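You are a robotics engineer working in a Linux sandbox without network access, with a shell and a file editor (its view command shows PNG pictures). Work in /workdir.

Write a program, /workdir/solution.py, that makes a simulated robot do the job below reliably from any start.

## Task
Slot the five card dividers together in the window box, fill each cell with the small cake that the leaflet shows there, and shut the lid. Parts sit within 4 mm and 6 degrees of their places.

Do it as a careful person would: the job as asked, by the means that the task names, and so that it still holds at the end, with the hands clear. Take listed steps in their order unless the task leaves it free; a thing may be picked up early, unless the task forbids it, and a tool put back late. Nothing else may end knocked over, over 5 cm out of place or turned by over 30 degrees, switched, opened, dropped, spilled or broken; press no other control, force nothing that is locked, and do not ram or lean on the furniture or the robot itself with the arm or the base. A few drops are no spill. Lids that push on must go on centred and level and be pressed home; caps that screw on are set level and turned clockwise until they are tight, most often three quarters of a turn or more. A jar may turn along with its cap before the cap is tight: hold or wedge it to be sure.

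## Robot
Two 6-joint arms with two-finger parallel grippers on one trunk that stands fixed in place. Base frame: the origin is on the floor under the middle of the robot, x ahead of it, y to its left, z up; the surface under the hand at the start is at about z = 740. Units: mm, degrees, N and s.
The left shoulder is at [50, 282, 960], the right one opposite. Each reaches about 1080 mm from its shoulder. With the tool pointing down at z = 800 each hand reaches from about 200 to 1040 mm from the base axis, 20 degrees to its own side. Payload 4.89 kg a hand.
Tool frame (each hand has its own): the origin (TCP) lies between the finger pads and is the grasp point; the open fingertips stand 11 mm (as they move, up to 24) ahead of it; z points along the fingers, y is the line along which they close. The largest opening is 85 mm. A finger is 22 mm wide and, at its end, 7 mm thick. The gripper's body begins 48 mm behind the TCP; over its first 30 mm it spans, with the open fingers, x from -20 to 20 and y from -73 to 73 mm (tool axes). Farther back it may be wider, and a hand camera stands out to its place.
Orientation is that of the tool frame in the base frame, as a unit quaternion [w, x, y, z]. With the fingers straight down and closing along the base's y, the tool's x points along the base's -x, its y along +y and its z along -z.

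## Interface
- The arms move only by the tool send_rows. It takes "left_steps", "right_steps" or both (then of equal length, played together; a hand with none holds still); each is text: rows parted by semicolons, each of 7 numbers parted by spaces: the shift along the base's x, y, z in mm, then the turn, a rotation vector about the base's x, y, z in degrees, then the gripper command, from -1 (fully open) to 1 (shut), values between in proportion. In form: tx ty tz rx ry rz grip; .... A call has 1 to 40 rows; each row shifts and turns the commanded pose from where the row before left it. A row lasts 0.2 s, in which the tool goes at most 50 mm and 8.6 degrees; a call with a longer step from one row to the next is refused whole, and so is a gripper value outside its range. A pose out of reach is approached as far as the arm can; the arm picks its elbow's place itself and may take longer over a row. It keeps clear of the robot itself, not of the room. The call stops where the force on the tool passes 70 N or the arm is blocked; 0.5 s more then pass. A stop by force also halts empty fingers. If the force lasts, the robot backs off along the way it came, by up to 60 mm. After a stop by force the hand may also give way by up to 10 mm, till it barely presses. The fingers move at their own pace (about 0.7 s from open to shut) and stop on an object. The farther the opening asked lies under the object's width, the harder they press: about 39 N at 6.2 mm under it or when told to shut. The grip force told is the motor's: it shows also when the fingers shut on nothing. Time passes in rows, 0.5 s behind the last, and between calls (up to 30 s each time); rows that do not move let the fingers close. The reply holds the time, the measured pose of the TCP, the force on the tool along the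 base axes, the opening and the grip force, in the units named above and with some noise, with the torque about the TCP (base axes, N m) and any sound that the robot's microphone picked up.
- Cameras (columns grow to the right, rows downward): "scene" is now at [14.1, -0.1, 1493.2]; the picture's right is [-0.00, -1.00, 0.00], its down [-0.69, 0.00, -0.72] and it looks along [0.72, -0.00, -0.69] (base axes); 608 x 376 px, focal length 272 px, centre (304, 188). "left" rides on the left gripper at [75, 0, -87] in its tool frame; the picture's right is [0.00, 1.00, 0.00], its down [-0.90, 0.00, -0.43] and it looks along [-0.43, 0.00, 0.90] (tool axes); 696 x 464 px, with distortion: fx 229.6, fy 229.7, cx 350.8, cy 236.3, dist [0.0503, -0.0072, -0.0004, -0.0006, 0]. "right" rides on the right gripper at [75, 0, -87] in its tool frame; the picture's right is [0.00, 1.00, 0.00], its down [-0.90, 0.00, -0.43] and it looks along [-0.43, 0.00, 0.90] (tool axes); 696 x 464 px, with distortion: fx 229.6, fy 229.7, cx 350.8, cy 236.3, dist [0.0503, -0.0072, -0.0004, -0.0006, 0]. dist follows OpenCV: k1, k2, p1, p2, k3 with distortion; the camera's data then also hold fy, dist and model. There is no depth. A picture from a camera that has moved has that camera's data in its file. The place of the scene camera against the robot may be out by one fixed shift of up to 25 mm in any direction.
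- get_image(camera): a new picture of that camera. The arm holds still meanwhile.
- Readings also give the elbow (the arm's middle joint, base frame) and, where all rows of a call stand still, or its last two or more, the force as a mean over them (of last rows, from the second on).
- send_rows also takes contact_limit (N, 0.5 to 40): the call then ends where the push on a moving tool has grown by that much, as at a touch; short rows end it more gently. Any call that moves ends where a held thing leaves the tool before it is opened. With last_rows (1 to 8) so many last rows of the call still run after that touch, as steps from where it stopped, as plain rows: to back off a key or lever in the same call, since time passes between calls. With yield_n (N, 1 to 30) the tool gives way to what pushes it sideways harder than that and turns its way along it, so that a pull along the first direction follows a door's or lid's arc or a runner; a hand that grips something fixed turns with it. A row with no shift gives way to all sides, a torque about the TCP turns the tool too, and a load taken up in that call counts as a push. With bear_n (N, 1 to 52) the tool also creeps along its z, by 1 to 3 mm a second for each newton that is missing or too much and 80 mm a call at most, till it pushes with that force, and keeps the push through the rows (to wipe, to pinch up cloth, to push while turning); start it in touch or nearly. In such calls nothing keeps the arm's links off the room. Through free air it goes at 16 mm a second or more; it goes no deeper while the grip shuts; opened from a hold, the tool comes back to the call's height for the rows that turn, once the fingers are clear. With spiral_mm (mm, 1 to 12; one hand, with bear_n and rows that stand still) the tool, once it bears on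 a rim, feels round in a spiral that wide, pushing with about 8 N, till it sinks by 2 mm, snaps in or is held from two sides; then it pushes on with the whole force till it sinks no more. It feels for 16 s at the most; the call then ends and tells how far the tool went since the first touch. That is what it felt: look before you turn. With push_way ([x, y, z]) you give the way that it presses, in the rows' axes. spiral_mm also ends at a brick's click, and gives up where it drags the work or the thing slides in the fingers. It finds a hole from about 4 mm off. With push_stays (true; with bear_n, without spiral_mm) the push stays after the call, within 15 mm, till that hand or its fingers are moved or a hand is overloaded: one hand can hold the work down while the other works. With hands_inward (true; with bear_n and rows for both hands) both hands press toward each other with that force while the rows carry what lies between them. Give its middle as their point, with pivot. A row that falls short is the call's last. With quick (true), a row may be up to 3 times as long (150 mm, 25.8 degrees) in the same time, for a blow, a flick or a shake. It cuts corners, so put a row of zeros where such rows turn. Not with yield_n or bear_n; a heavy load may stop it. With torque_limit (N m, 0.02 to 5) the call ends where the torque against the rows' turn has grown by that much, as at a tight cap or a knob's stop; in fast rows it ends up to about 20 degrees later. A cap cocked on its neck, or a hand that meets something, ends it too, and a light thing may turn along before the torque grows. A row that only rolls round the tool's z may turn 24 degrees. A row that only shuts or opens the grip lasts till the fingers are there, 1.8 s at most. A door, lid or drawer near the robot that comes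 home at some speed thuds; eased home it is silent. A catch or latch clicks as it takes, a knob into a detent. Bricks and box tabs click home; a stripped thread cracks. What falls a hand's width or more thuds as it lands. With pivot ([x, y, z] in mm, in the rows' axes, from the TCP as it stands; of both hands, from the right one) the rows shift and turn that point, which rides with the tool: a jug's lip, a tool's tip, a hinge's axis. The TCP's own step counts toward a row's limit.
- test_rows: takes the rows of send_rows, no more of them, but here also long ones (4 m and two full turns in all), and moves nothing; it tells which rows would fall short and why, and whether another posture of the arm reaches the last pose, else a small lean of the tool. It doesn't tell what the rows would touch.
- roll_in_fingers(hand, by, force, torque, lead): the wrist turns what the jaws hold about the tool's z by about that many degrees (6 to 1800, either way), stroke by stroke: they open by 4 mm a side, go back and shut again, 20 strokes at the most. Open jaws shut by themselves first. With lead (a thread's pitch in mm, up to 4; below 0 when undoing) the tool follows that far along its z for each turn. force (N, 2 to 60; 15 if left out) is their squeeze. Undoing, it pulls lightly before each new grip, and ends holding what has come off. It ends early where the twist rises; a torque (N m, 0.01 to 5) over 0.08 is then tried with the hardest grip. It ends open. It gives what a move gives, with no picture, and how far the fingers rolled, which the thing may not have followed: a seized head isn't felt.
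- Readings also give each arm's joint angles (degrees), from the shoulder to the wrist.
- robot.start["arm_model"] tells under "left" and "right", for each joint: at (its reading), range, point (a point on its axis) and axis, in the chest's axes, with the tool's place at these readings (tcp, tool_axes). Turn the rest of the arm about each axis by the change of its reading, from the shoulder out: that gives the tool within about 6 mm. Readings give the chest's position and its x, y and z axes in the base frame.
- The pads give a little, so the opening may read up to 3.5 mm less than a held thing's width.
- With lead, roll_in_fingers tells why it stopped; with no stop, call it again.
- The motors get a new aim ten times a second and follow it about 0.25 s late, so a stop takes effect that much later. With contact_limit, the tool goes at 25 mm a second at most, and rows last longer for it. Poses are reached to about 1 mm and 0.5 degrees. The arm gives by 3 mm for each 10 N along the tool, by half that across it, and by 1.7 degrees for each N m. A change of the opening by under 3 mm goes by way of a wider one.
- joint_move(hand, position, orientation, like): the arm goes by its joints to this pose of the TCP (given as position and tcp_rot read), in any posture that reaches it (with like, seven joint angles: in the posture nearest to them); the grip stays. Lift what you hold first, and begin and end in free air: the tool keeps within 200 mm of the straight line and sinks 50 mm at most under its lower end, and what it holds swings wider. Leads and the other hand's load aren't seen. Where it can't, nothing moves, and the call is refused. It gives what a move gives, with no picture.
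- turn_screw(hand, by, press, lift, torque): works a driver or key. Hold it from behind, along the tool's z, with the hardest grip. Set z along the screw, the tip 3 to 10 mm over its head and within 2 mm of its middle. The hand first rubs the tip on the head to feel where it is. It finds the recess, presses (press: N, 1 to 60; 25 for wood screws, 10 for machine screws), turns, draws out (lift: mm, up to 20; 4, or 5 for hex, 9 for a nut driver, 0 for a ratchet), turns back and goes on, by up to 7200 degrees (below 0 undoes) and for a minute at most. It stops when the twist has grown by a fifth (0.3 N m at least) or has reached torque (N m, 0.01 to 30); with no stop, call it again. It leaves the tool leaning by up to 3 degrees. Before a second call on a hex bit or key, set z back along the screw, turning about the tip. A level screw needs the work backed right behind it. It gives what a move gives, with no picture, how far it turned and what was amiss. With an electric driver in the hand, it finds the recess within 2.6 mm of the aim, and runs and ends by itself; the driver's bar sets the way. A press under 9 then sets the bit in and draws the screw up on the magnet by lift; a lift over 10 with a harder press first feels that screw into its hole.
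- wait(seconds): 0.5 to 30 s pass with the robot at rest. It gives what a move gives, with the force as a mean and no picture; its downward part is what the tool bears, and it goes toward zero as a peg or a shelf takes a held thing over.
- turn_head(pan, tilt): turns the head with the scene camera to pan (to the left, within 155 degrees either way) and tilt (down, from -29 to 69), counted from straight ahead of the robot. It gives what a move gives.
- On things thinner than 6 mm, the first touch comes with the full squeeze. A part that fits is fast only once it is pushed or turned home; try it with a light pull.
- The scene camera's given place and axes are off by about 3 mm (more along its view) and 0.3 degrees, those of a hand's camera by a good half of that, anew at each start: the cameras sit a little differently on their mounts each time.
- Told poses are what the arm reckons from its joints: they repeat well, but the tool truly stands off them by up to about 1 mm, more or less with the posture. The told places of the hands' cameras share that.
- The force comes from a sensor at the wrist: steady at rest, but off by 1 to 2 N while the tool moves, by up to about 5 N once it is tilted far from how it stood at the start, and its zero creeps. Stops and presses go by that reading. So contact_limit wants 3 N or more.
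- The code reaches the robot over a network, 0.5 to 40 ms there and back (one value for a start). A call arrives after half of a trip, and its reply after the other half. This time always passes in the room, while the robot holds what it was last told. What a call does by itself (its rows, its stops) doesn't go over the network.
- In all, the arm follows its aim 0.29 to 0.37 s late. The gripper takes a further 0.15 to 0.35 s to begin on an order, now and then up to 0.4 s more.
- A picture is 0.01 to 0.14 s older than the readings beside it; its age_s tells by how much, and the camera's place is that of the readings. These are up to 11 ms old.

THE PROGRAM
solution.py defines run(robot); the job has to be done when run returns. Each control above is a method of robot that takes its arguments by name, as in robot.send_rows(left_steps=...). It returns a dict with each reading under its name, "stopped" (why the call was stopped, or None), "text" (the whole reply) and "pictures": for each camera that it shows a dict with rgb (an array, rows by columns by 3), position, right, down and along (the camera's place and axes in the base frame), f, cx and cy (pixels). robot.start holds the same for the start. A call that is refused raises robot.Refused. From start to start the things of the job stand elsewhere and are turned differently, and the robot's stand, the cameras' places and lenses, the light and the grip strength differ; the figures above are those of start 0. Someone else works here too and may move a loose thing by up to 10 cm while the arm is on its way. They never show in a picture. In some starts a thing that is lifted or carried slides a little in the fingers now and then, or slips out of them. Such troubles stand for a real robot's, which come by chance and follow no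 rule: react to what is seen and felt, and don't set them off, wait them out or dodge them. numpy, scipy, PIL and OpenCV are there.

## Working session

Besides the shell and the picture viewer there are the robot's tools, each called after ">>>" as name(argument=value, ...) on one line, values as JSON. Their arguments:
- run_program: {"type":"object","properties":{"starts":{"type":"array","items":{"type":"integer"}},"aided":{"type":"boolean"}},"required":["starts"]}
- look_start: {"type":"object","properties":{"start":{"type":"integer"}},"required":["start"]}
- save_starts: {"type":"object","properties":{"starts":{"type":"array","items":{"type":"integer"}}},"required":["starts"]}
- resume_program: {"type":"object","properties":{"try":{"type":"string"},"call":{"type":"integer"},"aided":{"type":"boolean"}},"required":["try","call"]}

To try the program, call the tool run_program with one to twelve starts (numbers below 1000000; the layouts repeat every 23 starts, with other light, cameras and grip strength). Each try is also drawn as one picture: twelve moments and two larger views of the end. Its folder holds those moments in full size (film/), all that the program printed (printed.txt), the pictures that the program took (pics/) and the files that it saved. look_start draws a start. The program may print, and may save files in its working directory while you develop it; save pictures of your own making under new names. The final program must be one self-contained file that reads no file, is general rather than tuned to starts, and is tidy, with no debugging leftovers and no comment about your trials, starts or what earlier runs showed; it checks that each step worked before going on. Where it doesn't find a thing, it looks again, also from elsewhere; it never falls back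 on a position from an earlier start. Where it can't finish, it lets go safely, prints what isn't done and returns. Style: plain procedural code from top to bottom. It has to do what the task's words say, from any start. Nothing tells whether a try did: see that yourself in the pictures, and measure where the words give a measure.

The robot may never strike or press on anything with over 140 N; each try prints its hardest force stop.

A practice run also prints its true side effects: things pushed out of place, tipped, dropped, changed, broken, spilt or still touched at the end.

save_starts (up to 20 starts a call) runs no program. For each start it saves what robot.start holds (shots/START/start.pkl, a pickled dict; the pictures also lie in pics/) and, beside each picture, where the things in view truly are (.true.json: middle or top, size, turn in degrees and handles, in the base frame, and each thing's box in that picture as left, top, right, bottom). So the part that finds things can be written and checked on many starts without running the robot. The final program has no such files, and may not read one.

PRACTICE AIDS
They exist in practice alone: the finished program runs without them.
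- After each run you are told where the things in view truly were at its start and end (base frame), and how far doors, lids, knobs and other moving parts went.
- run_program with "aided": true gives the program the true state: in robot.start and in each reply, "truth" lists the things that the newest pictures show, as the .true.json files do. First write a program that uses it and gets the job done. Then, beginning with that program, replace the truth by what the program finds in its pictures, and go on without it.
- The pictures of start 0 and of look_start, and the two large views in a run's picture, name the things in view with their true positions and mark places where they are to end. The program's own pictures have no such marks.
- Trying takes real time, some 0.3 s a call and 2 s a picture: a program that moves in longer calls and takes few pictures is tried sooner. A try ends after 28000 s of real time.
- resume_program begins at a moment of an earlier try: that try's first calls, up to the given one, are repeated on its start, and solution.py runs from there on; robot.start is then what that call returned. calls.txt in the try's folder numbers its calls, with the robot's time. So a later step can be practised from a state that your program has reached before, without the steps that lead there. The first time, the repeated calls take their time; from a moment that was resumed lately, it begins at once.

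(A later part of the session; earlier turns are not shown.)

```bash
cd /workdir; cat dev/p9_act.py; cat dev/x_log.py dev/x_res.py dev/x_t2.py dev/s.sh dev/build.py; cat /tmp/ed.py
```

```text
# ---------------------------------------------------------------- handling the cakes

def squeeze(hand):
    """The grip force as a mean over several readings, since a cake is held more gently than one reading tells."""
    forces = [grip_force(hand)]
    while len(forces) < 4 and sum(forces) < 2.6:
        rest(hand)
        forces.append(grip_force(hand))
    return np.mean(forces)


def holds(hand):
    return squeeze(hand) > 0.3 and opening(hand) > 1.2


def release(hand, width):
    set_opening(hand, width)
    state["load"][hand] = state["held"][hand] = None


def follow_cake(cake, hand):
    """How far the cake stands from where it was noted, as far as this hand's camera can tell."""
    view = look(hand)
    seen = fit_level([view], cake, 6.0) if cake["kind"] else fit_cup([view], cake["middle"])
    shift, sight = seen["middle"] - cake["middle"], cake["middle"] - view["place"]
    if tilt_of(cake) > 10.0 or np.linalg.norm(sight[:2]) > -sight[2]:
        across = view["tool"][1][:, 1]
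        shift = across * (shift @ across) * (cake["kind"] is not None)
    if np.linalg.norm(shift) > 9.0 or seen["quality"] < (0.45 if cake["kind"] else -1.0):
        raise Trouble("a cake is not where it was")
    cake["middle"] = cake["middle"] + shift
    return np.append(shift, (0.0, 0.0))


def lift_cake(cake, hand, height):
    """Closes the fingers gently on the cake and lifts it."""
    grip = state["pose"][hand]
    wide = state["width"][hand]
    for width, least in ((CAKE_WIDTH, 0.6), (CAKE_WIDTH - 1.0, 0.5), (CAKE_WIDTH - 2.0, 0.3)):
        set_opening(hand, width)
        if squeeze(hand) > least:
            break
        set_opening(hand, wide)
    else:
        raise Trouble("the fingers closed on no cake")
    cake["where"], cake["grip"] = "hand", grip
    state["held"][hand] = cake
    state["load"][hand] = np.array([[*(cake["middle"] - grip[:3]) @ tool_axes(grip), 25.0]])
    glide(hand, [raised(grip, height)], 14.0)


def take_cake(cake, hand, grip):
    travel(hand, backed(grip, 70.0), CAKE_OPENING)
    for back in (30.0, 0.0):
        grip = grip + follow_cake(cake, hand)
        glide(hand, [backed(grip, back)], 12.0)
    lift_cake(cake, hand, 40.0)


def put_cake(cake, hand, drop):
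    """Sets the held cake down on the table or the board."""
    travel(hand, raised(drop, 40.0))
    glide(hand, [raised(drop, 8.0)], 12.0)
    feel(hand, drop, 4.0, 1.5)
    axis, offset = (cake["axis"], cake["middle"] - cake["grip"][:3]) @ tool_axes(cake["grip"])
    axis = tool_axes(drop) @ axis
    cake.update(where="table", middle=drop[:3] + tool_axes(drop) @ offset, axis=UP if axis[2] > 0.77 else axis)
    release(hand, CAKE_OPENING)
    glide(hand, [backed(state["pose"][hand], 70.0)], 14.0)


def shift_cake(cake, boxes, fetchers=tuple(SIDE)):
    """Moves a cake to a free place clear of the box's frames, and turns it toward upright on the way."""
    inspect(cake)
    plan = plan_shift(cake, boxes, fetchers)
    if plan is None:
        raise Trouble("a cake lies where no hand can take it")
    hand, grip, drop = plan
    take_cake(cake, hand, grip)
    put_cake(cake, hand, drop)
    inspect(cake)


def stand_cakes_up():
    for _ in range(4 * len(CELLS)):
        toppled = [cake for cake in cakes_at("table") if tilt_of(cake) > 10.0]
        if not toppled:
            return
        shift_cake(min(toppled, key=tilt_of), [state["box"]])
    raise Trouble("the toppled cakes do not stay upright")


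def lower_cake(cake, hand, cell):
    """Sets the held cake in the middle of its cell."""
    pose = cell_pose(hand, cell, state["box"])
    turn = pose[3] - state["box"][2]
    travel(hand, raised(pose, 50.0))
    view = look(hand)
    follow_box([view])
    place, axes = measured(hand)
    carried = dict(cake, middle=place + axes @ state["load"][hand][0, :3])
    seen = fit_level([view], carried, 4.0)
    slide = (seen["middle"] - carried["middle"]) @ heading(pose[3])
    if not holds(hand) or seen["quality"] < 0.3 or abs(slide) > 3.5:
        raise Trouble("the cake has slid in the fingers")
    pose = over_cell(cell, state["box"], [state["box"][2] + turn])[0]
    pose[:3] -= heading(pose[3]) * (slide - np.clip(0.4 * slide, -0.6, 0.6))
    glide(hand, [raised(pose, 50.0), raised(pose, 20.0)], 10.0)
    if feel(hand, pose, 4.0, 2.0) and state["pose"][hand][2] > pose[2] + 4.0:
        glide(hand, [raised(pose, 50.0)], 10.0)
        raise Trouble("the cake does not go down into its cell")
    cake.update(where="cell", cell=cell, middle=to_world(state["box"], CELLS[cell]), axis=UP)
    release(hand, CELL_OPENING)
    glide(hand, [raised(pose, 10.0)], 4.0)
    glide(hand, [raised(pose, 50.0)], 14.0)
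    view = look(hand)
    follow_box([view])
    cake.update(fit_level([view], cake, 4.0))


def fill_cell(cell):
    """Brings a cake of the kind that the leaflet shows to a cell, by way of the table if one hand cannot."""
    for _ in range(4):
        if any(cake["cell"] == cell for cake in cakes_at("cell")):
            return
        stand_cakes_up()
        hands = cell_hands(cell, state["box"])
        cakes = [cake for cake in cakes_at("table") if cake["kind"] == state["kinds"][cell]]
        if not cakes or not hands:
            raise Trouble("no %s cake can be brought to its cell" % state["kinds"][cell])
        ways = [(cake, *grip) for cake in cakes if (grip := plain_grip(cake, hands))]
        if ways:
            cake, hand, grip = ways[0]
            take_cake(cake, hand, grip)
            lower_cake(cake, hand, cell)
        else:
            shift_cake(cakes[0], [state["box"]], hands)
    raise Trouble("no cake gets within reach of its cell")


# ---------------------------------------------------------------- handling the box and the cards

def drag_box(goal):
    """Slides the box by a wall to the goal."""
    plan = plan_drag(state["box"], goal)
    if plan is None:
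        raise Trouble("no hand can slide the box")
    hand, wall, grip = plan
    travel(hand, raised(drag_path(state["box"], goal, wall, grip, 2)[0], 45.0), WALL_OPENING)
    follow_box([look(hand)])
    path = drag_path(state["box"], goal, wall, grip, 12)
    glide(hand, [raised(path[0], 45.0), raised(path[0], 18.0)], 12.0)
    if feel(hand, path[0], 5.0, 3.0):
        raise Trouble("the fingers do not get over the box's wall")
    set_opening(hand, 0.0)
    if not holds(hand):
        raise Trouble("the fingers closed on no wall")
    glide(hand, path[1:], 10.0, 3.0)
    note_box(goal)
    set_opening(hand, WALL_OPENING)
    glide(hand, [raised(path[-1], 45.0)], 12.0)
    follow_box([look(hand)], 9.0)


def bring_box_near():
    """Slides the box to where the arms reach all of it, after clearing the cakes out of its way."""
    for _ in range(3):
        plan = plan_box()
        if plan is None:
            raise Trouble("there is no place at which the arms reach the whole box")
        goal, blocking = plan
        if np.allclose(goal, state["box"]):
            return
        for cake in blocking:
            shift_cake(cake, np.linspace(state["box"], goal, 8))
        drag_box(goal)
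        if workable(state["box"]):
            return
    raise Trouble("the box does not get within reach")


def take_card(card, hand, grip):
    tips = BOARD_Z + CARD_HEIGHT - CARD_GRIP_DEPTH
    travel(hand, raised(pinch(card["frame"], tips, grip), 60.0), CARD_OPENING + 22.0)
    frame, quality = fit_frame([look(hand)], card_pairs(card["length"], BOARD_Z + CARD_HEIGHT, False), card["frame"],
                               4.0, 0.5)
    if quality < 0.1:
        raise Trouble("a divider is not where it was")
    card["frame"][:2] = to_world(card["frame"], to_frame(card["frame"], frame) * (0, 1, 0))[:2]
    pose = pinch(card["frame"], tips, grip)
    set_opening(hand, CARD_OPENING)
    glide(hand, [raised(pose, 60.0), raised(pose, 18.0)], 14.0)
    if feel(hand, pose, 5.0, 3.0):
        raise Trouble("the fingers do not get over a divider")
    set_opening(hand, 0.0)
    if not holds(hand):
        raise Trouble("the fingers closed on no divider")
    spine = to_world(card["frame"], combinations(np.linspace(-0.46, 0.46, 13) * card["length"], [0], [BOARD_Z + 14]))
    state["load"][hand] = np.column_stack([(spine - pose[:3]) @ tool_axes(pose), np.full(len(spine), 14.0)])
    card["where"], card["grip"], state["held"][hand] = "hand", pose, card
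    glide(hand, [raised(pose, 20.0)], 5.0)
    glide(hand, [raised(pose, 60.0)], 14.0)


def lower_card(card, hand, grip, turn, twist):
    """Brings the held card askew under the rim, turns it straight and feels it down into its slots."""
    def path():
        return card_path(card, seat(card, state["box"]) + [0.0, 0.0, turn], grip, twist)

    travel(hand, path()[0])
    follow_box([look(hand)])
    over, under, straight, _ = path()
    glide(hand, [over])
    if feel(hand, under, 4.0, 2.5):
        raise Trouble("the divider meets the box's rim")
    glide(hand, [straight], 5.0, 2.0)
    follow_box([look(hand)])
    along = heading(straight[3])
    home = path()[3]
    home[:3] -= along * ((home[:3] - straight[:3]) @ along)
    for offset in (0.0, 1.2, -1.2, 2.4, -2.4):
        goal = home + np.append(offset * heading(home[3] + 90.0), (0.0, 0.0))
        glide(hand, [[*goal[:2], straight[2], *goal[3:]]], 6.0)
        feel(hand, raised(goal, -2.0), 5.0, 1.5)
        if state["pose"][hand][2] < home[2] + 8.0:
            card["where"] = "box"
            release(hand, CARD_OPENING)
            glide(hand, [raised(goal, 55.0)], 12.0)
            return
    raise Trouble("the divider does not find its slots")


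def set_card(card):
    if card["where"] == "box":
        return
    plan = plan_card(card, state["box"])
    if plan is None:
        raise Trouble("no hand can bring a divider to the box")
    hand, grip, turn, twist = plan
    take_card(card, hand, grip)
    lower_card(card, hand, grip, turn, twist)
    follow_box([look(hand)])


def shut_lid():
    plan = plan_lid(state["box"])
    if plan is None:
        raise Trouble("no hand reaches the lid")
    hand, grip = plan
    travel(hand, raised(lid_path(state["box"], grip, [state["lid"] + 8.0])[0], 30.0), LID_OPENING)
    follow_box([look(hand)])
    path = lid_path(state["box"], grip, np.arange(state["lid"] + 8.0, 5.9, -1.5))
    glide(hand, [raised(path[0], 30.0), path[0]], 8.0)
    glide(hand, path[1:])
    state["lid"] = 0.0
    shut = lid_path(state["box"], grip, [0.0])[0]
    feel(hand, raised(shut, -4.0), 5.0, 1.0)
    glide(hand, [raised(shut, 30.0)], 8.0)


# ---------------------------------------------------------------- the job

def free_hand(hand):
    """Puts back what the hand still holds and draws it out of the work."""
    thing = state["held"][hand]
    if thing is not None and holds(hand) and "kind" in thing:
        glide(hand, [raised(state["pose"][hand], max(0.0, RIM_Z + 60.0 - state["pose"][hand][2]))], 10.0)
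        drop = plan_drop(thing, hand, thing["grip"], thing["grip"][4], tilt_of(thing), [state["box"]], SIDE)
        put_cake(thing, hand, thing["grip"] if drop is None else drop)
    elif thing is not None and holds(hand):
        glide(hand, [raised(state["pose"][hand], max(0.0, RIM_Z + 55.0 - state["pose"][hand][2]))], 10.0)
        travel(hand, raised(thing["grip"], 40.0))
        feel(hand, thing["grip"], 5.0, 2.0)
        thing["where"] = "rack"
    elif thing is not None:
        thing["where"] = "lost"
    release(hand, CARD_OPENING if state["width"][hand] < CARD_OPENING else max(state["width"][hand], CELL_OPENING))
    if state["pose"][hand][2] < RIM_Z + 60.0:
        glide(hand, [within_reach(hand, backed(state["pose"][hand], 60.0))], 10.0)


def attempt(step, *things):
    """Does a step; after trouble it frees the hands, looks round anew and tries again."""
    for tries_left in range(4, -1, -1):
        try:
            return step(*things)
        except Trouble as trouble:
            print("Trouble:", trouble)
            for hand in SIDE:
                free_hand(hand)
            if not tries_left:
                raise
            look_round()


def run(robot):
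    begin(robot)
    try:
        look_round()
        read = attempt(read_leaflet)
        attempt(bring_box_near)
        if not read and not attempt(read_leaflet):
            raise Trouble("the leaflet cannot be read")
        for card in state["cards"]:
            attempt(set_card, card)
        for cell in range(len(CELLS)):
            attempt(fill_cell, cell)
        attempt(shut_lid)
    except (Trouble, robot.Refused) as trouble:
        print("Not done:", trouble)
    for hand in SIDE:
        travel(hand, rest_pose(hand), alone=False)
# development-only logging (wraps the program's functions)
import sys, json, pickle, time, traceback
np.set_printoptions(suppress=True, precision=1, linewidth=220)
DEV={'truth':{}, 'data':[], 'n':0, 'depth':0, 't0':time.time(), 'last':[]}
def say(*a): print('%4d %5.0f'%(DEV['n'],time.time()-DEV['t0']),' '*DEV['depth'],*a,file=DEV['log'])
def brief(x):
    if isinstance(x,dict) and 'middle' in x: return '<%s %s t%.0f q%.2f %s>'%(x['kind'],x['middle'],tilt_of(x),x.get('quality',0),x['where'])
    if isinstance(x,dict) and 'slot' in x: return '<card %d %s %s>'%(x['slot'],x['frame'],x['where'])
    if isinstance(x,dict): return '<view>'
    if isinstance(x,(list,tuple)): return '['+', '.join(brief(y) for y in x)+']'
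    if isinstance(x,np.ndarray) and x.size>8: return 'arr%s'%(x.shape,)
    if isinstance(x,(float,np.floating)): return '%.2f'%x
    return str(x)
def true_near(p,names=None,r=40):
    T=[t for t in DEV['last'] if (names is None or any(n in t['name'] for n in names)) and np.linalg.norm(np.array(t['centre'][:2])-p[:2])<r]
    return ' '.join('TRUE(%s %s yaw%d t%d)'%(t['name'][:5],np.array(t['centre']),t['yaw'],t['tilt']) for t in T)
def traced(name,result=True,args=True,extra=None):
    f=globals()[name]
    def g(*a,**k):
        if args: say(name,*[brief(x) for x in a])
        DEV['depth']+=1
        try: r=f(*a,**k)
        finally: DEV['depth']-=1
        if result: say('=',name,brief(r),extra(a,r) if extra else '')
        return r
    globals()[name]=g
class Spy:
    def __init__(s,robot): s.robot=robot; s.start=robot.start; s.Refused=robot.Refused
    def send_rows(s,**k):
        DEV['n']+=1; r=s.robot.send_rows(**k); h='left' if 'left_steps' in k else 'right'
        snd=[l for l in r['text'].split('\n') if 'sound' in l.lower() or 'heard' in l.lower()]
        if r['stopped'] or snd or 'contact_limit' in k or np.linalg.norm(r[h+'_contact_force'])>4:
            say('rows',h,np.array(r[h+'_position']),'F',np.array(r[h+'_contact_force']),'w',r[h+'_gripper_width'],'g',r[h+'_grip_force'],'STOP '+r['stopped'] if r['stopped'] else '',*snd)
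        return r
    def get_image(s,camera):
        DEV['n']+=1; r=s.robot.get_image(camera=camera); p=dict(r['pictures'][camera]); p.pop('rgb')
        T=r.get('truth') or []; DEV['last']=T
        DEV['data'].append(dict(n=DEV['n'],tag=[f.name for f in traceback.extract_stack() if f.name not in ('g','look','get_image')][-3:],hand=camera,pose=state['pose'][camera].copy(),meas=measured(camera),width=opening(camera),cam=p,truth=T,
            state=pickle.dumps({k:v for k,v in state.items() if k not in ('robot','reading')})))
        h=state['held'][camera]
        if h is not None:
            place,axes=measured(camera); mid=place+axes@state['load'][camera][:,:3].mean(0)
            T=[t for t in T if np.linalg.norm(t['centre']-mid)<25]
            if T: say('INHAND',T[0]['name'],(T[0]['centre']-mid)@axes,'tilt',T[0]['tilt'])
        return r
for n in ('take_cake','put_cake','shift_cake','lower_cake','fill_cell','drag_box','take_card','lower_card','shut_lid','free_hand','look_round'): traced(n,False)
for n in ('plan_shift','plan_card','plan_drag','plan_lid','plan_box'): traced(n,True,False) if n in ('plan_shift','plan_box') else None
traced('inspect',True,False,lambda a,r:brief(a[0])+true_near(a[0]['middle'],KINDS))
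traced('follow_cake',True,False,lambda a,r:brief(a[0])+true_near(a[0]['middle'],KINDS))
traced('lift_cake',True,False,lambda a,r:'w %.1f g %.1f'%(opening(a[1]),grip_force(a[1])))
traced('note_cakes',True,False,lambda a,r:'\n'+'\n'.join('            '+brief(c) for c in state['cakes']))
traced('read_leaflet',True,False,lambda a,r:' '.join(k[:3] for k in state['kinds']))
_ff=fit_frame
def fit_frame(views,pairs,guess,spread,turn):
    f,q=_ff(views,pairs,guess,spread,turn)
    say('fit_frame',len(views),f,'moved',f-guess,'q%.2f'%q,true_near(f,('box','divider'),12 if len(pairs)<150 else 30) if len(views)==1 else ''); return f,q
_fl=fit_level
def fit_level(views,cake,spread=0.0):
    r=_fl(views,cake,spread)
    if cake['where'] in ('hand','cell'): say('fit_level',brief(r),'moved',r['middle']-cake['middle'],'inbox',to_frame(state['box'],r['middle']),true_near(r['middle'],KINDS,20))
    return r
def verdict(robot):
    T=list(robot.get_image(camera='scene').get('truth') or [])
    b=[t for t in T if t['name']=='window box']
    if not b: return
    box=np.array([*b[0]['centre'][:2],b[0]['yaw']],float)
    if abs(wrap(state['box'][2]-box[2]))<0.9: box[2]=state['box'][2]
    out=[]
    for t in T:
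        p=to_frame(box,t['centre']); k=t['name'].split()[0]
        if k in KINDS:
            own=CELLS[2*KINDS.index(k):2*KINDS.index(k)+2]; d=p-own[np.argmin(np.linalg.norm(own-p,axis=1))]
            out.append('%s%s(%.1f,%.1f,%.0f t%d)'%('!!' if np.linalg.norm(d)>3.3 or t['tilt']>4 else '',k[:3],*d,t['tilt']))
        elif 'divider' in t['name']:
            x=0 if k=='long' else min(SLOTS,key=lambda s:abs(s-p[0])); d=p-(x,0,768.5); y=(t['yaw']-box[2]-(k!='long')*90+90)%180-90
            out.append('%s%s(%.1f,%.1f,%.0f y%.0f t%d)'%('!!' if np.linalg.norm(d)>3 or t['tilt']>4 or abs(y)>4 else '',k[:2],*d,y,t['tilt']))
        elif 'lid' in t['name']: out.append('lid%s'%{a:t[a] for a in t if a not in ('name','box','size','foot_top_z')})
    say('VERDICT n=%d'%len(out),' '.join(out))
_run=run
def run(robot):
    DEV['log']=open('log.txt','w',buffering=1)
    real=sys.stdout
    class Tee:
        def write(s,t):
            real.write(t)
            if t.strip(): say('PRINT',t)
        def flush(s): real.flush()
    sys.stdout=Tee()
    try:
        _run(Spy(robot))
        verdict(robot)
    except Exception: say(traceback.format_exc()); raise
    finally:
        sys.stdout=real; pickle.dump(DEV['data'],open('data.pkl','wb'))
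# development-only: restores the state of a logged run at a picture call (for resume_program); uses x_log.py
def resume(robot,run_name,n):
    DEV['log']=open('log.txt','w',buffering=1)
    d=[d for d in pickle.load(open('/workdir/runs/%s/data.pkl'%run_name,'rb')) if d['n']==n][0]
    state.clear(); state.update(pickle.loads(d['state'])); state['robot']=Spy(robot); state['reading']=robot.wait(seconds=0.5)
    DEV['n']=1000
def harness(robot,run_name,n,test):
    resume(robot,run_name,n)
    try: test(robot); verdict(robot)
    except Exception: say(traceback.format_exc())
    finally: pickle.dump(DEV['data'],open('data.pkl','wb'))
def truth_in_box():
    T=DEV['last']; b=[t for t in T if t['name']=='window box']; box=np.array([*b[0]['centre'][:2],b[0]['yaw']],float) if b else state['box'].copy()
    if abs(wrap(state['box'][2]-box[2]))<0.9: box[2]=state['box'][2]
    return box,T
def rel(tag):
    box,T=truth_in_box(); out=[]
    for t in T:
        p=to_frame(box,t['centre']); k=t['name'].split()[0]
        if k in KINDS: own=CELLS[np.argmin(np.linalg.norm(CELLS-p,axis=1))]; out.append('%s(%.1f,%.1f t%d)'%(k[:3],*(p-own)[:2],t['tilt']))
        elif k=='short': out.append('sh(y%.0f t%d)'%((t['yaw']-box[2])%180-90,t['tilt']))
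        elif 'lid' in t['name']: out.append('lid %.1f'%t['now'])
    say(tag,*out)
def top_drag(spot,yaw0,shift,press):
    box=state['box']
    for hand in SIDE:
        poses=np.array([pinch([*to_world(box,spot)[:2],box[2]+yaw0],spot[2]-press,(0,f,0),0.0) for f in FLIPS])
        room=room_along(hand,np.stack([poses,raised(poses,40)],1),0.0,lid_blocks(box,state['lid']))-0.01*abs(poses[:,3])
        if room.max()>0: break
    pose=poses[room.argmax()]; travel(hand,raised(pose,40),0.0); look(hand); rel('before')
    glide(hand,[raised(pose,8)],10.0); glide(hand,[pose,pose],2.0); rest(hand); say('F',push_on(hand))
    goal=pose+np.append(turn_z(box[2])@[*shift,0],(0,0)); glide(hand,[goal],1.0); say('F',push_on(hand))
    glide(hand,[raised(goal,8)],2.0); glide(hand,[raised(goal,45)],10.0); set_opening(hand,60); look(hand); rel('after %s %s p%.1f'%(spot,shift,press))
def test(robot):
    views=views_of(to_world(state['box'],(0,0,RIM_Z-12)),200.0,3); follow_box(views); rel('start')
    for cell,shift,press in ((0,(4,0),1.5),(2,(0,4),1.5),(4,(-4,0),3),(7,(0,-4),3),(9,(3,3),2)):
        top_drag((*CELLS[cell][:2],FLOOR_Z+38),0,shift,press)
    top_drag((30,-49,FLOOR_Z+28),90,(5,0),1.0)
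    top_drag((-30,49,FLOOR_Z+28),90,(5,0),0.3)
    views=views_of(to_world(state['box'],(0,0,RIM_Z-12)),200.0,3); follow_box(views); rel('end')
    shut_lid()
    views=views_of(to_world(state['box'],(0,0,RIM_Z-12)),200.0,3); rel('lid')
    robot.wait(seconds=30); look(views[0]['hand']); rel('lid later')
def run(robot): harness(robot,'027_start112',446,test)
#!/bin/bash
# summary of logged runs: s.sh 023
for d in /workdir/runs/$1*; do echo "== $(basename $d)"; grep -E "PRINT|VERDICT|Traceback|Error|left the tool|thud" $d/log.txt | grep -v "stopped in row 1 .*left the tool" | grep -v "PRINT Trouble:$" | sed 's/; the commanded pose is now the measured one//; s/stopped in row//' | cut -c1-${2:-420}; done
import sys,glob
parts=sorted(glob.glob('/workdir/dev/p[0-9]*.py'))
args=sys.argv[1:]
s=''.join(open(p).read() for p in parts)
for a in args: s+='\n\n'+open('/workdir/dev/'+a).read()
open('/workdir/solution.py','w').write(s)
compile(s,'solution.py','exec')
def sub(path,old,new,count=1):
    s=open('/workdir/dev/'+path).read(); assert s.count(old)>=1,(path,old); open('/workdir/dev/'+path,'w').write(s.replace(old,new,count))
def cut(path,start,end,new):
    s=open('/workdir/dev/'+path).read(); i=s.index(start); j=s.index(end,i+1) if end else len(s); open('/workdir/dev/'+path,'w').write(s[:i]+new+s[j:])
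```

```bash
cd /workdir; ls runs | tr '\n' ' '; echo; for d in runs/02[3-7]*; do if [ -f $d/log.txt ]; then echo "== $d"; grep -nE "PRINT Trouble|left the tool|thud" $d/log.txt | grep -v "stopped in row 1 .*left the tool" | grep -v "PRINT Trouble:$" | cut -c1-230; fi; done
```

```text
003_start1 004_start9 005_start9 006_start9 007_start9 008_start19 009_start19 010_start15 010_start17 010_start5 011_start9 013_start23 013_start24 013_start29 013_start30 013_start37 013_start43 013_start45 014_start55 015_start55 016_start55 017_start55 018_start55 019_start55 020_start9 021_start32 021_start78 022_start32 022_start9 023_start24 023_start78 024_start24 025_start55 026_start100 026_start107 026_start112 026_start97 027_start112 027_start115 027_start116 027_start117 027_start121 027_start122 027_start125 027_start129 028_start112 
== runs/023_start24
== runs/023_start78
23:  53   106     rows left [744.2 -77.8 830.4] F [-0.3  0.1 -0.3] w 40.5 g 0.0 STOP stopped in row 3 (left hand): the held thing left the tool; the commanded pose is now the measured one
25:  53   106  PRINT the left hand was stopped: stopped in row 3 (left hand): the held thing left the tool; the commanded pose is now the measured one
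== runs/024_start24
== runs/025_start55
== runs/026_start100
== runs/026_start107
173: 354   456    rows right [809.  -89.8 968.8] F [ 0.2 -1.1 -0.9] w 40.0 g 0.0 STOP stopped in row 19 (right hand): the held thing left the tool; the commanded pose is now the measured one heard: thud
175: 354   456  PRINT the right hand was stopped: stopped in row 19 (right hand): the held thing left the tool; the commanded pose is now the measured one
292: 545   700    rows right [ 794.1 -341.7 1008.1] F [ 0.1 -1.2 -1.6] w 43.5 g 0.2 STOP stopped in row 10 (right hand): the held thing left the tool; the commanded pose is now the measured one heard: thud
294: 545   700  PRINT the right hand was stopped: stopped in row 10 (right hand): the held thing left the tool; the commanded pose is now the measured one
369: 694   920   rows left [811.2 148.  815.3] F [-0.7  0.2  3.5] w 71.3 g 1.1  heard: thud
== runs/026_start112
83: 150   203     rows left [637.  309.4 814. ] F [-0.4  0.4  0. ] w 58.5 g 0.0 STOP stopped in row 3 (left hand): the arm was blocked (forearm on something outside); the commanded pose is now the measured one heard: thud
108: 183   247     rows left [637.3 309.  814.8] F [-0.4  0.2 -0.4] w 58.5 g 0.1 STOP stopped in row 3 (left hand): the arm was blocked (forearm on something outside); the commanded pose is now the measured one heard: thud
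135: 216   290   rows left [635.8 345.5 868.8] F [-0.9 -0.6 -0.4] w 58.5 g 0.1  heard: thud
== runs/026_start97
254: 458   618   rows left [677.9 124.4 815.2] F [0.4 1.2 4.1] w 70.8 g 1.5  heard: thud
== runs/027_start112
== runs/027_start115
== runs/027_start116
113: 229   320     rows left [787.  288.6 833.9] F [-0.8 -0.2  0.2] w 40.0 g 0.1 STOP stopped in row 3 (left hand): the held thing left the tool; the commanded pose is now the measured one
115: 229   320  PRINT the left hand was stopped: stopped in row 3 (left hand): the held thing left the tool; the commanded pose is now the measured one
198: 361   489    rows left [743.   85.6 890.2] F [ 0.4  0.5 -0.7] w 42.8 g 0.0 STOP stopped in row 35 (left hand): the held thing left the tool; the commanded pose is now the measured one
200: 361   489  PRINT the left hand was stopped: stopped in row 35 (left hand): the held thing left the tool; the commanded pose is now the measured one
== runs/027_start117
== runs/027_start121
246: 501   732    rows left [ 592.2 -146.5  889.9] F [ 0.6  0.4 -0.5] w 40.1 g 0.1 STOP stopped in row 7 (left hand): the held thing left the tool; the commanded pose is now the measured one heard: thud
248: 501   732  PRINT the left hand was stopped: stopped in row 7 (left hand): the held thing left the tool; the commanded pose is now the measured one
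== runs/027_start122
== runs/027_start125
== runs/027_start129
```

```bash
cd /workdir; ls runs/027_start116; head -5 runs/027_start116/calls.txt | cut -c1-200; cat runs/027_start116/printed.txt | head -30; cat dev/off.py dev/vt.py
```

```text
calls.txt
data.pkl
film
film.png
log.txt
pics
printed.txt
solution.py
1 2.9 s send_rows
2 4.3 s send_rows
3 4.4 s get_image
4 6.0 s send_rows
5 6.1 s get_image
Trouble: the left hand was stopped: stopped in row 3 (left hand): the held thing left the tool; the commanded pose is now the measured one
Trouble: the left hand was stopped: stopped in row 35 (left hand): the held thing left the tool; the commanded pose is now the measured one
Trouble: no coconut cake can be brought to its cell
Trouble: no coconut cake can be brought to its cell
Trouble: no coconut cake can be brought to its cell
Trouble: no coconut cake can be brought to its cell
Trouble: no coconut cake can be brought to its cell
Not done: no coconut cake can be brought to its cell
# offline harness: loads the parts and recorded runs
import sys,glob,pickle,time
sys.path.insert(0,'/workdir/dev')
import vt
from vt import save,stack
exec(''.join(open(p).read() for p in sorted(glob.glob('/workdir/dev/p[0-9]*.py'))))
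np.set_printoptions(suppress=True, precision=2, linewidth=200)
RUNS=['010_start5','010_start15','010_start17']+['013_start%d'%i for i in (23,24,29,30,37,43,45)]
def fresh():
    state.clear(); state.update(white={},mount={h:np.zeros(3) for h in SIDE},lid=LID_OPEN,load={h:None for h in SIDE})
def load_run(run):
    D=vt.records(run); T={}
    for d in D:
        for t in d['truth'] or []: T.setdefault((t['name'],tuple(np.round(np.array(t['centre'])/3))),t)
    return D,list(T.values())
def view_of(d): return make_view(d['hand'],d['cam'],d['meas'],d['width'])
def tbox(T):
    b=[t for t in T if t['name']=='window box'][0]; return np.array([*b['centre'][:2],b['yaw']])
def tcakes(T): return [t for t in T if t['name'].split()[0] in KINDS]
def u8(x): return np.clip(x,0,255).astype(np.uint8)

def prepared(run):
    fresh(); D,T=load_run(run); S=[]
    for h in SIDE:
        vs=[view_of(d) for d in D if d['hand']==h and d['tag']=='survey']; calibrate_camera(h,vs); S+=vs
    return D,T,S
PAL={'steamed':(255,0,160),'sesame':(255,190,0),'coconut':(0,220,0),'chocolate':(255,0,0),'yam':(150,0,255),'lid':(0,90,255),'board':(70,60,30),'card':(0,170,170),'white':(90,90,90)}
def classes(v): return u8(sum(colour(v,k)[...,None]*np.array(c) for k,c in PAL.items()))

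def restore(run,n):
    """state and view at picture call n of a logged run"""
    D=vt.records(run); d=[d for d in D if d['n']==n][0]
    state.clear(); state.update(pickle.loads(d['state'])); return d,view_of(d)
def overlay(v,pts,col=(255,0,0),im=None,k=2):
    im=cv2.resize(u8(v['rgb']),None,fx=k,fy=k,interpolation=cv2.INTER_CUBIC) if im is None else im
    for p in project(v,np.reshape(pts,(-1,3))): cv2.circle(im,(int((p[0]+.5)*k),int((p[1]+.5)*k)),0,col,-1)
    return im
import numpy as np, cv2, json
np.set_printoptions(suppress=True, precision=2, linewidth=160)
def load(path):
    path=path.replace('.png','')
    d=json.load(open(path+'.json'))
    for k in ('position','right','down','along','dist'):
        if k in d: d[k]=np.array(d[k],float)
    d['rgb']=cv2.imread(path+'.png')[:,:,::-1].copy()
    return d
def proj(c,P):
    P=np.asarray(P,float)-c['position']
    z=P@c['along']; x=P@c['right']/z; y=P@c['down']/z
    if 'dist' in c:
        k1,k2,p1,p2,k3=c['dist']; r2=x*x+y*y; s=1+r2*(k1+r2*(k2+r2*k3))
        x,y=x*s+2*p1*x*y+p2*(r2+2*x*x),y*s+p1*(r2+2*y*y)+2*p2*x*y
    return np.stack([c['f']*x+c['cx'],c.get('fy',c['f'])*y+c['cy']],-1)
def rect(c,o,u,v,ur,vr,s=4,grid=10,gain=1):
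    a=np.arange(ur[0],ur[1],1/s); b=np.arange(vr[0],vr[1],1/s)
    P=np.array(o,float)+a[None,:,None]*np.array(u,float)+b[:,None,None]*np.array(v,float)
    m=proj(c,P).astype(np.float32)
    im=cv2.remap(c['rgb'],m[...,0],m[...,1],cv2.INTER_CUBIC)
    im=np.clip(im*float(gain),0,255).astype(np.uint8)
    if grid:
        for x in np.arange(np.ceil(ur[0]/grid)*grid,ur[1],grid):
            for y in np.arange(np.ceil(vr[0]/grid)*grid,vr[1],grid):
                cv2.circle(im,(int(round((x-ur[0])*s)),int(round((y-vr[0])*s))),1,(255,0,0) if x==0 or y==0 else (0,255,255),-1)
    return im
def save(im,name='pics/a.png'): cv2.imwrite('/workdir/'+name,np.ascontiguousarray(im[:,:,::-1]))
def stack(ims,cols=1):
    h=max(i.shape[0] for i in ims); w=max(i.shape[1] for i in ims)
    if cols==1:
        return np.vstack([np.pad(i,((0,4),(0,w-i.shape[1]),(0,0))) for i in ims])
    ims=[np.pad(i,((0,h-i.shape[0]+2),(0,w-i.shape[1]+2),(0,0))) for i in ims]
    while len(ims)%cols: ims.append(np.zeros_like(ims[0]))
    return np.vstack([np.hstack(ims[i:i+cols]) for i in range(0,len(ims),cols)])
import pickle,glob,os
def records(run):
    D=pickle.load(open(f'/workdir/runs/{run}/data.pkl','rb'))
    f=sorted([x for x in glob.glob(f'/workdir/runs/{run}/pics/*.png') if not os.path.basename(x).startswith('000_')],key=lambda x:int(os.path.basename(x).split('_')[0]))
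    f=[x for x in f if "scene" not in x]
    f=f[len(f)-len(D):]
    for d,x in zip(D,f): d['cam']['rgb']=cv2.imread(x)[:,:,::-1].copy(); d['file']=x
    return D
```

```bash
cd /workdir; sed -n 100,114p runs/027_start116/log.txt | cut -c1-200; echo; sed -n 236,247p runs/027_start121/log.txt | cut -c1-200
```

```text
 193   273   shift_cake <yam [ 664.2 -340.7  759.7] t76 q0.88 table> [[745.8  77.6   1.9]]
 199   280    = inspect None <yam [ 664.2 -341.   759.9] t76 q0.88 table>TRUE(yam c [ 663. -341.  761.] yaw-116 t76)
 199   280    = plan_shift [left, [ 657.3 -336.2  773.8  -35.    31. ], [ 723.  -339.5  770.4   85.   -45.4]] 
 199   280    take_cake <yam [ 664.2 -341.   759.9] t76 q0.88 table> left [ 657.3 -336.2  773.8  -35.    31. ]
 202   286     = follow_cake [-0.7 -1.  -0.   0.   0. ] <yam [ 663.5 -342.   759.9] t76 q0.88 table>TRUE(yam c [ 663. -341.  761.] yaw-116 t76)
 204   287     = follow_cake [0.1 0.1 0.  0.  0. ] <yam [ 663.5 -341.9  759.9] t76 q0.88 table>TRUE(yam c [ 663. -341.  761.] yaw-116 t76)
 208   290     = lift_cake None w 40.5 g 0.0
 208   290    put_cake <yam [ 663.5 -341.9  759.9] t76 q0.88 hand> left [ 723.  -339.5  770.4   85.   -45.4]
 211   298     rows left [ 722.7 -339.5  770.2] F [-0.5 -0.3  0.2] w 40.5 g 0.2 
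 220   310    = inspect None <yam [ 721.7 -350.1  759. ] t0 q0.86 table>TRUE(yam c [ 721. -350.  759.] yaw30 t0)
 220   310   take_cake <steamed [788.  287.1 771. ] t0 q0.75 table> left [786.3 288.9 794.1 -45.    6. ]
 223   314    = follow_cake [-0.  -0.6  0.   0.   0. ] <steamed [788.  286.6 771. ] t0 q0.75 table>TRUE(steam [788. 288. 771.] yaw43 t0)
 225   316    = follow_cake [0.2 0.2 0.  0.  0. ] <steamed [788.2 286.7 771. ] t0 q0.75 table>TRUE(steam [788. 288. 771.] yaw43 t0)
 229   320     rows left [787.  288.6 833.9] F [-0.8 -0.2  0.2] w 40.0 g 0.1 STOP stopped in row 3 (left hand): the held thing left the tool; the commanded pose is now the measured one
 229   320  PRINT Trouble:

 476   701     = follow_cake [ 0.  -0.1  0.   0.   0. ] <coconut [ 674.7 -146.1  771. ] t0 q0.62 table>TRUE(cocon [ 674. -146.  771.] yaw73 t0)
 480   705     = lift_cake None w 39.1 g 1.1
 480   705    put_cake <coconut [ 674.7 -146.1  771. ] t0 q0.62 hand> right [ 644.4 -199.3  789.2   15.    26. ]
 483   708     rows right [ 644.7 -198.9  789.8] F [-0.2 -0.7  0.7] w 39.1 g 1.6 
 491   719    = inspect None <coconut [ 652.9 -196.6  771. ] t0 q0.69 table>TRUE(cocon [ 653. -197.  771.] yaw73 t0)
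 491   719   take_cake <coconut [ 652.9 -196.6  771. ] t0 q0.69 table> left [ 650.4 -196.6  794.1    0.     6. ]
 494   724    = follow_cake [-1.2 -0.2  0.   0.   0. ] <coconut [ 651.6 -196.9  771. ] t0 q0.69 table>TRUE(cocon [ 653. -197.  771.] yaw73 t0)
 496   726    = follow_cake [ 0.3 -0.3  0.   0.   0. ] <coconut [ 652.  -197.2  771. ] t0 q0.69 table>TRUE(cocon [ 653. -197.  771.] yaw73 t0)
 500   730    = lift_cake None w 40.1 g 0.1
 500   730   lower_cake <coconut [ 652.  -197.2  771. ] t0 q0.69 hand> left 5
 501   732    rows left [ 592.2 -146.5  889.9] F [ 0.6  0.4 -0.5] w 40.1 g 0.1 STOP stopped in row 7 (left hand): the held thing left the tool; the commanded pose is now the measured one heard: thud
 501   732  PRINT Trouble:
```

```bash
cd /workdir; python3 dev/build.py x_log.py
```

```text
(no output)
```

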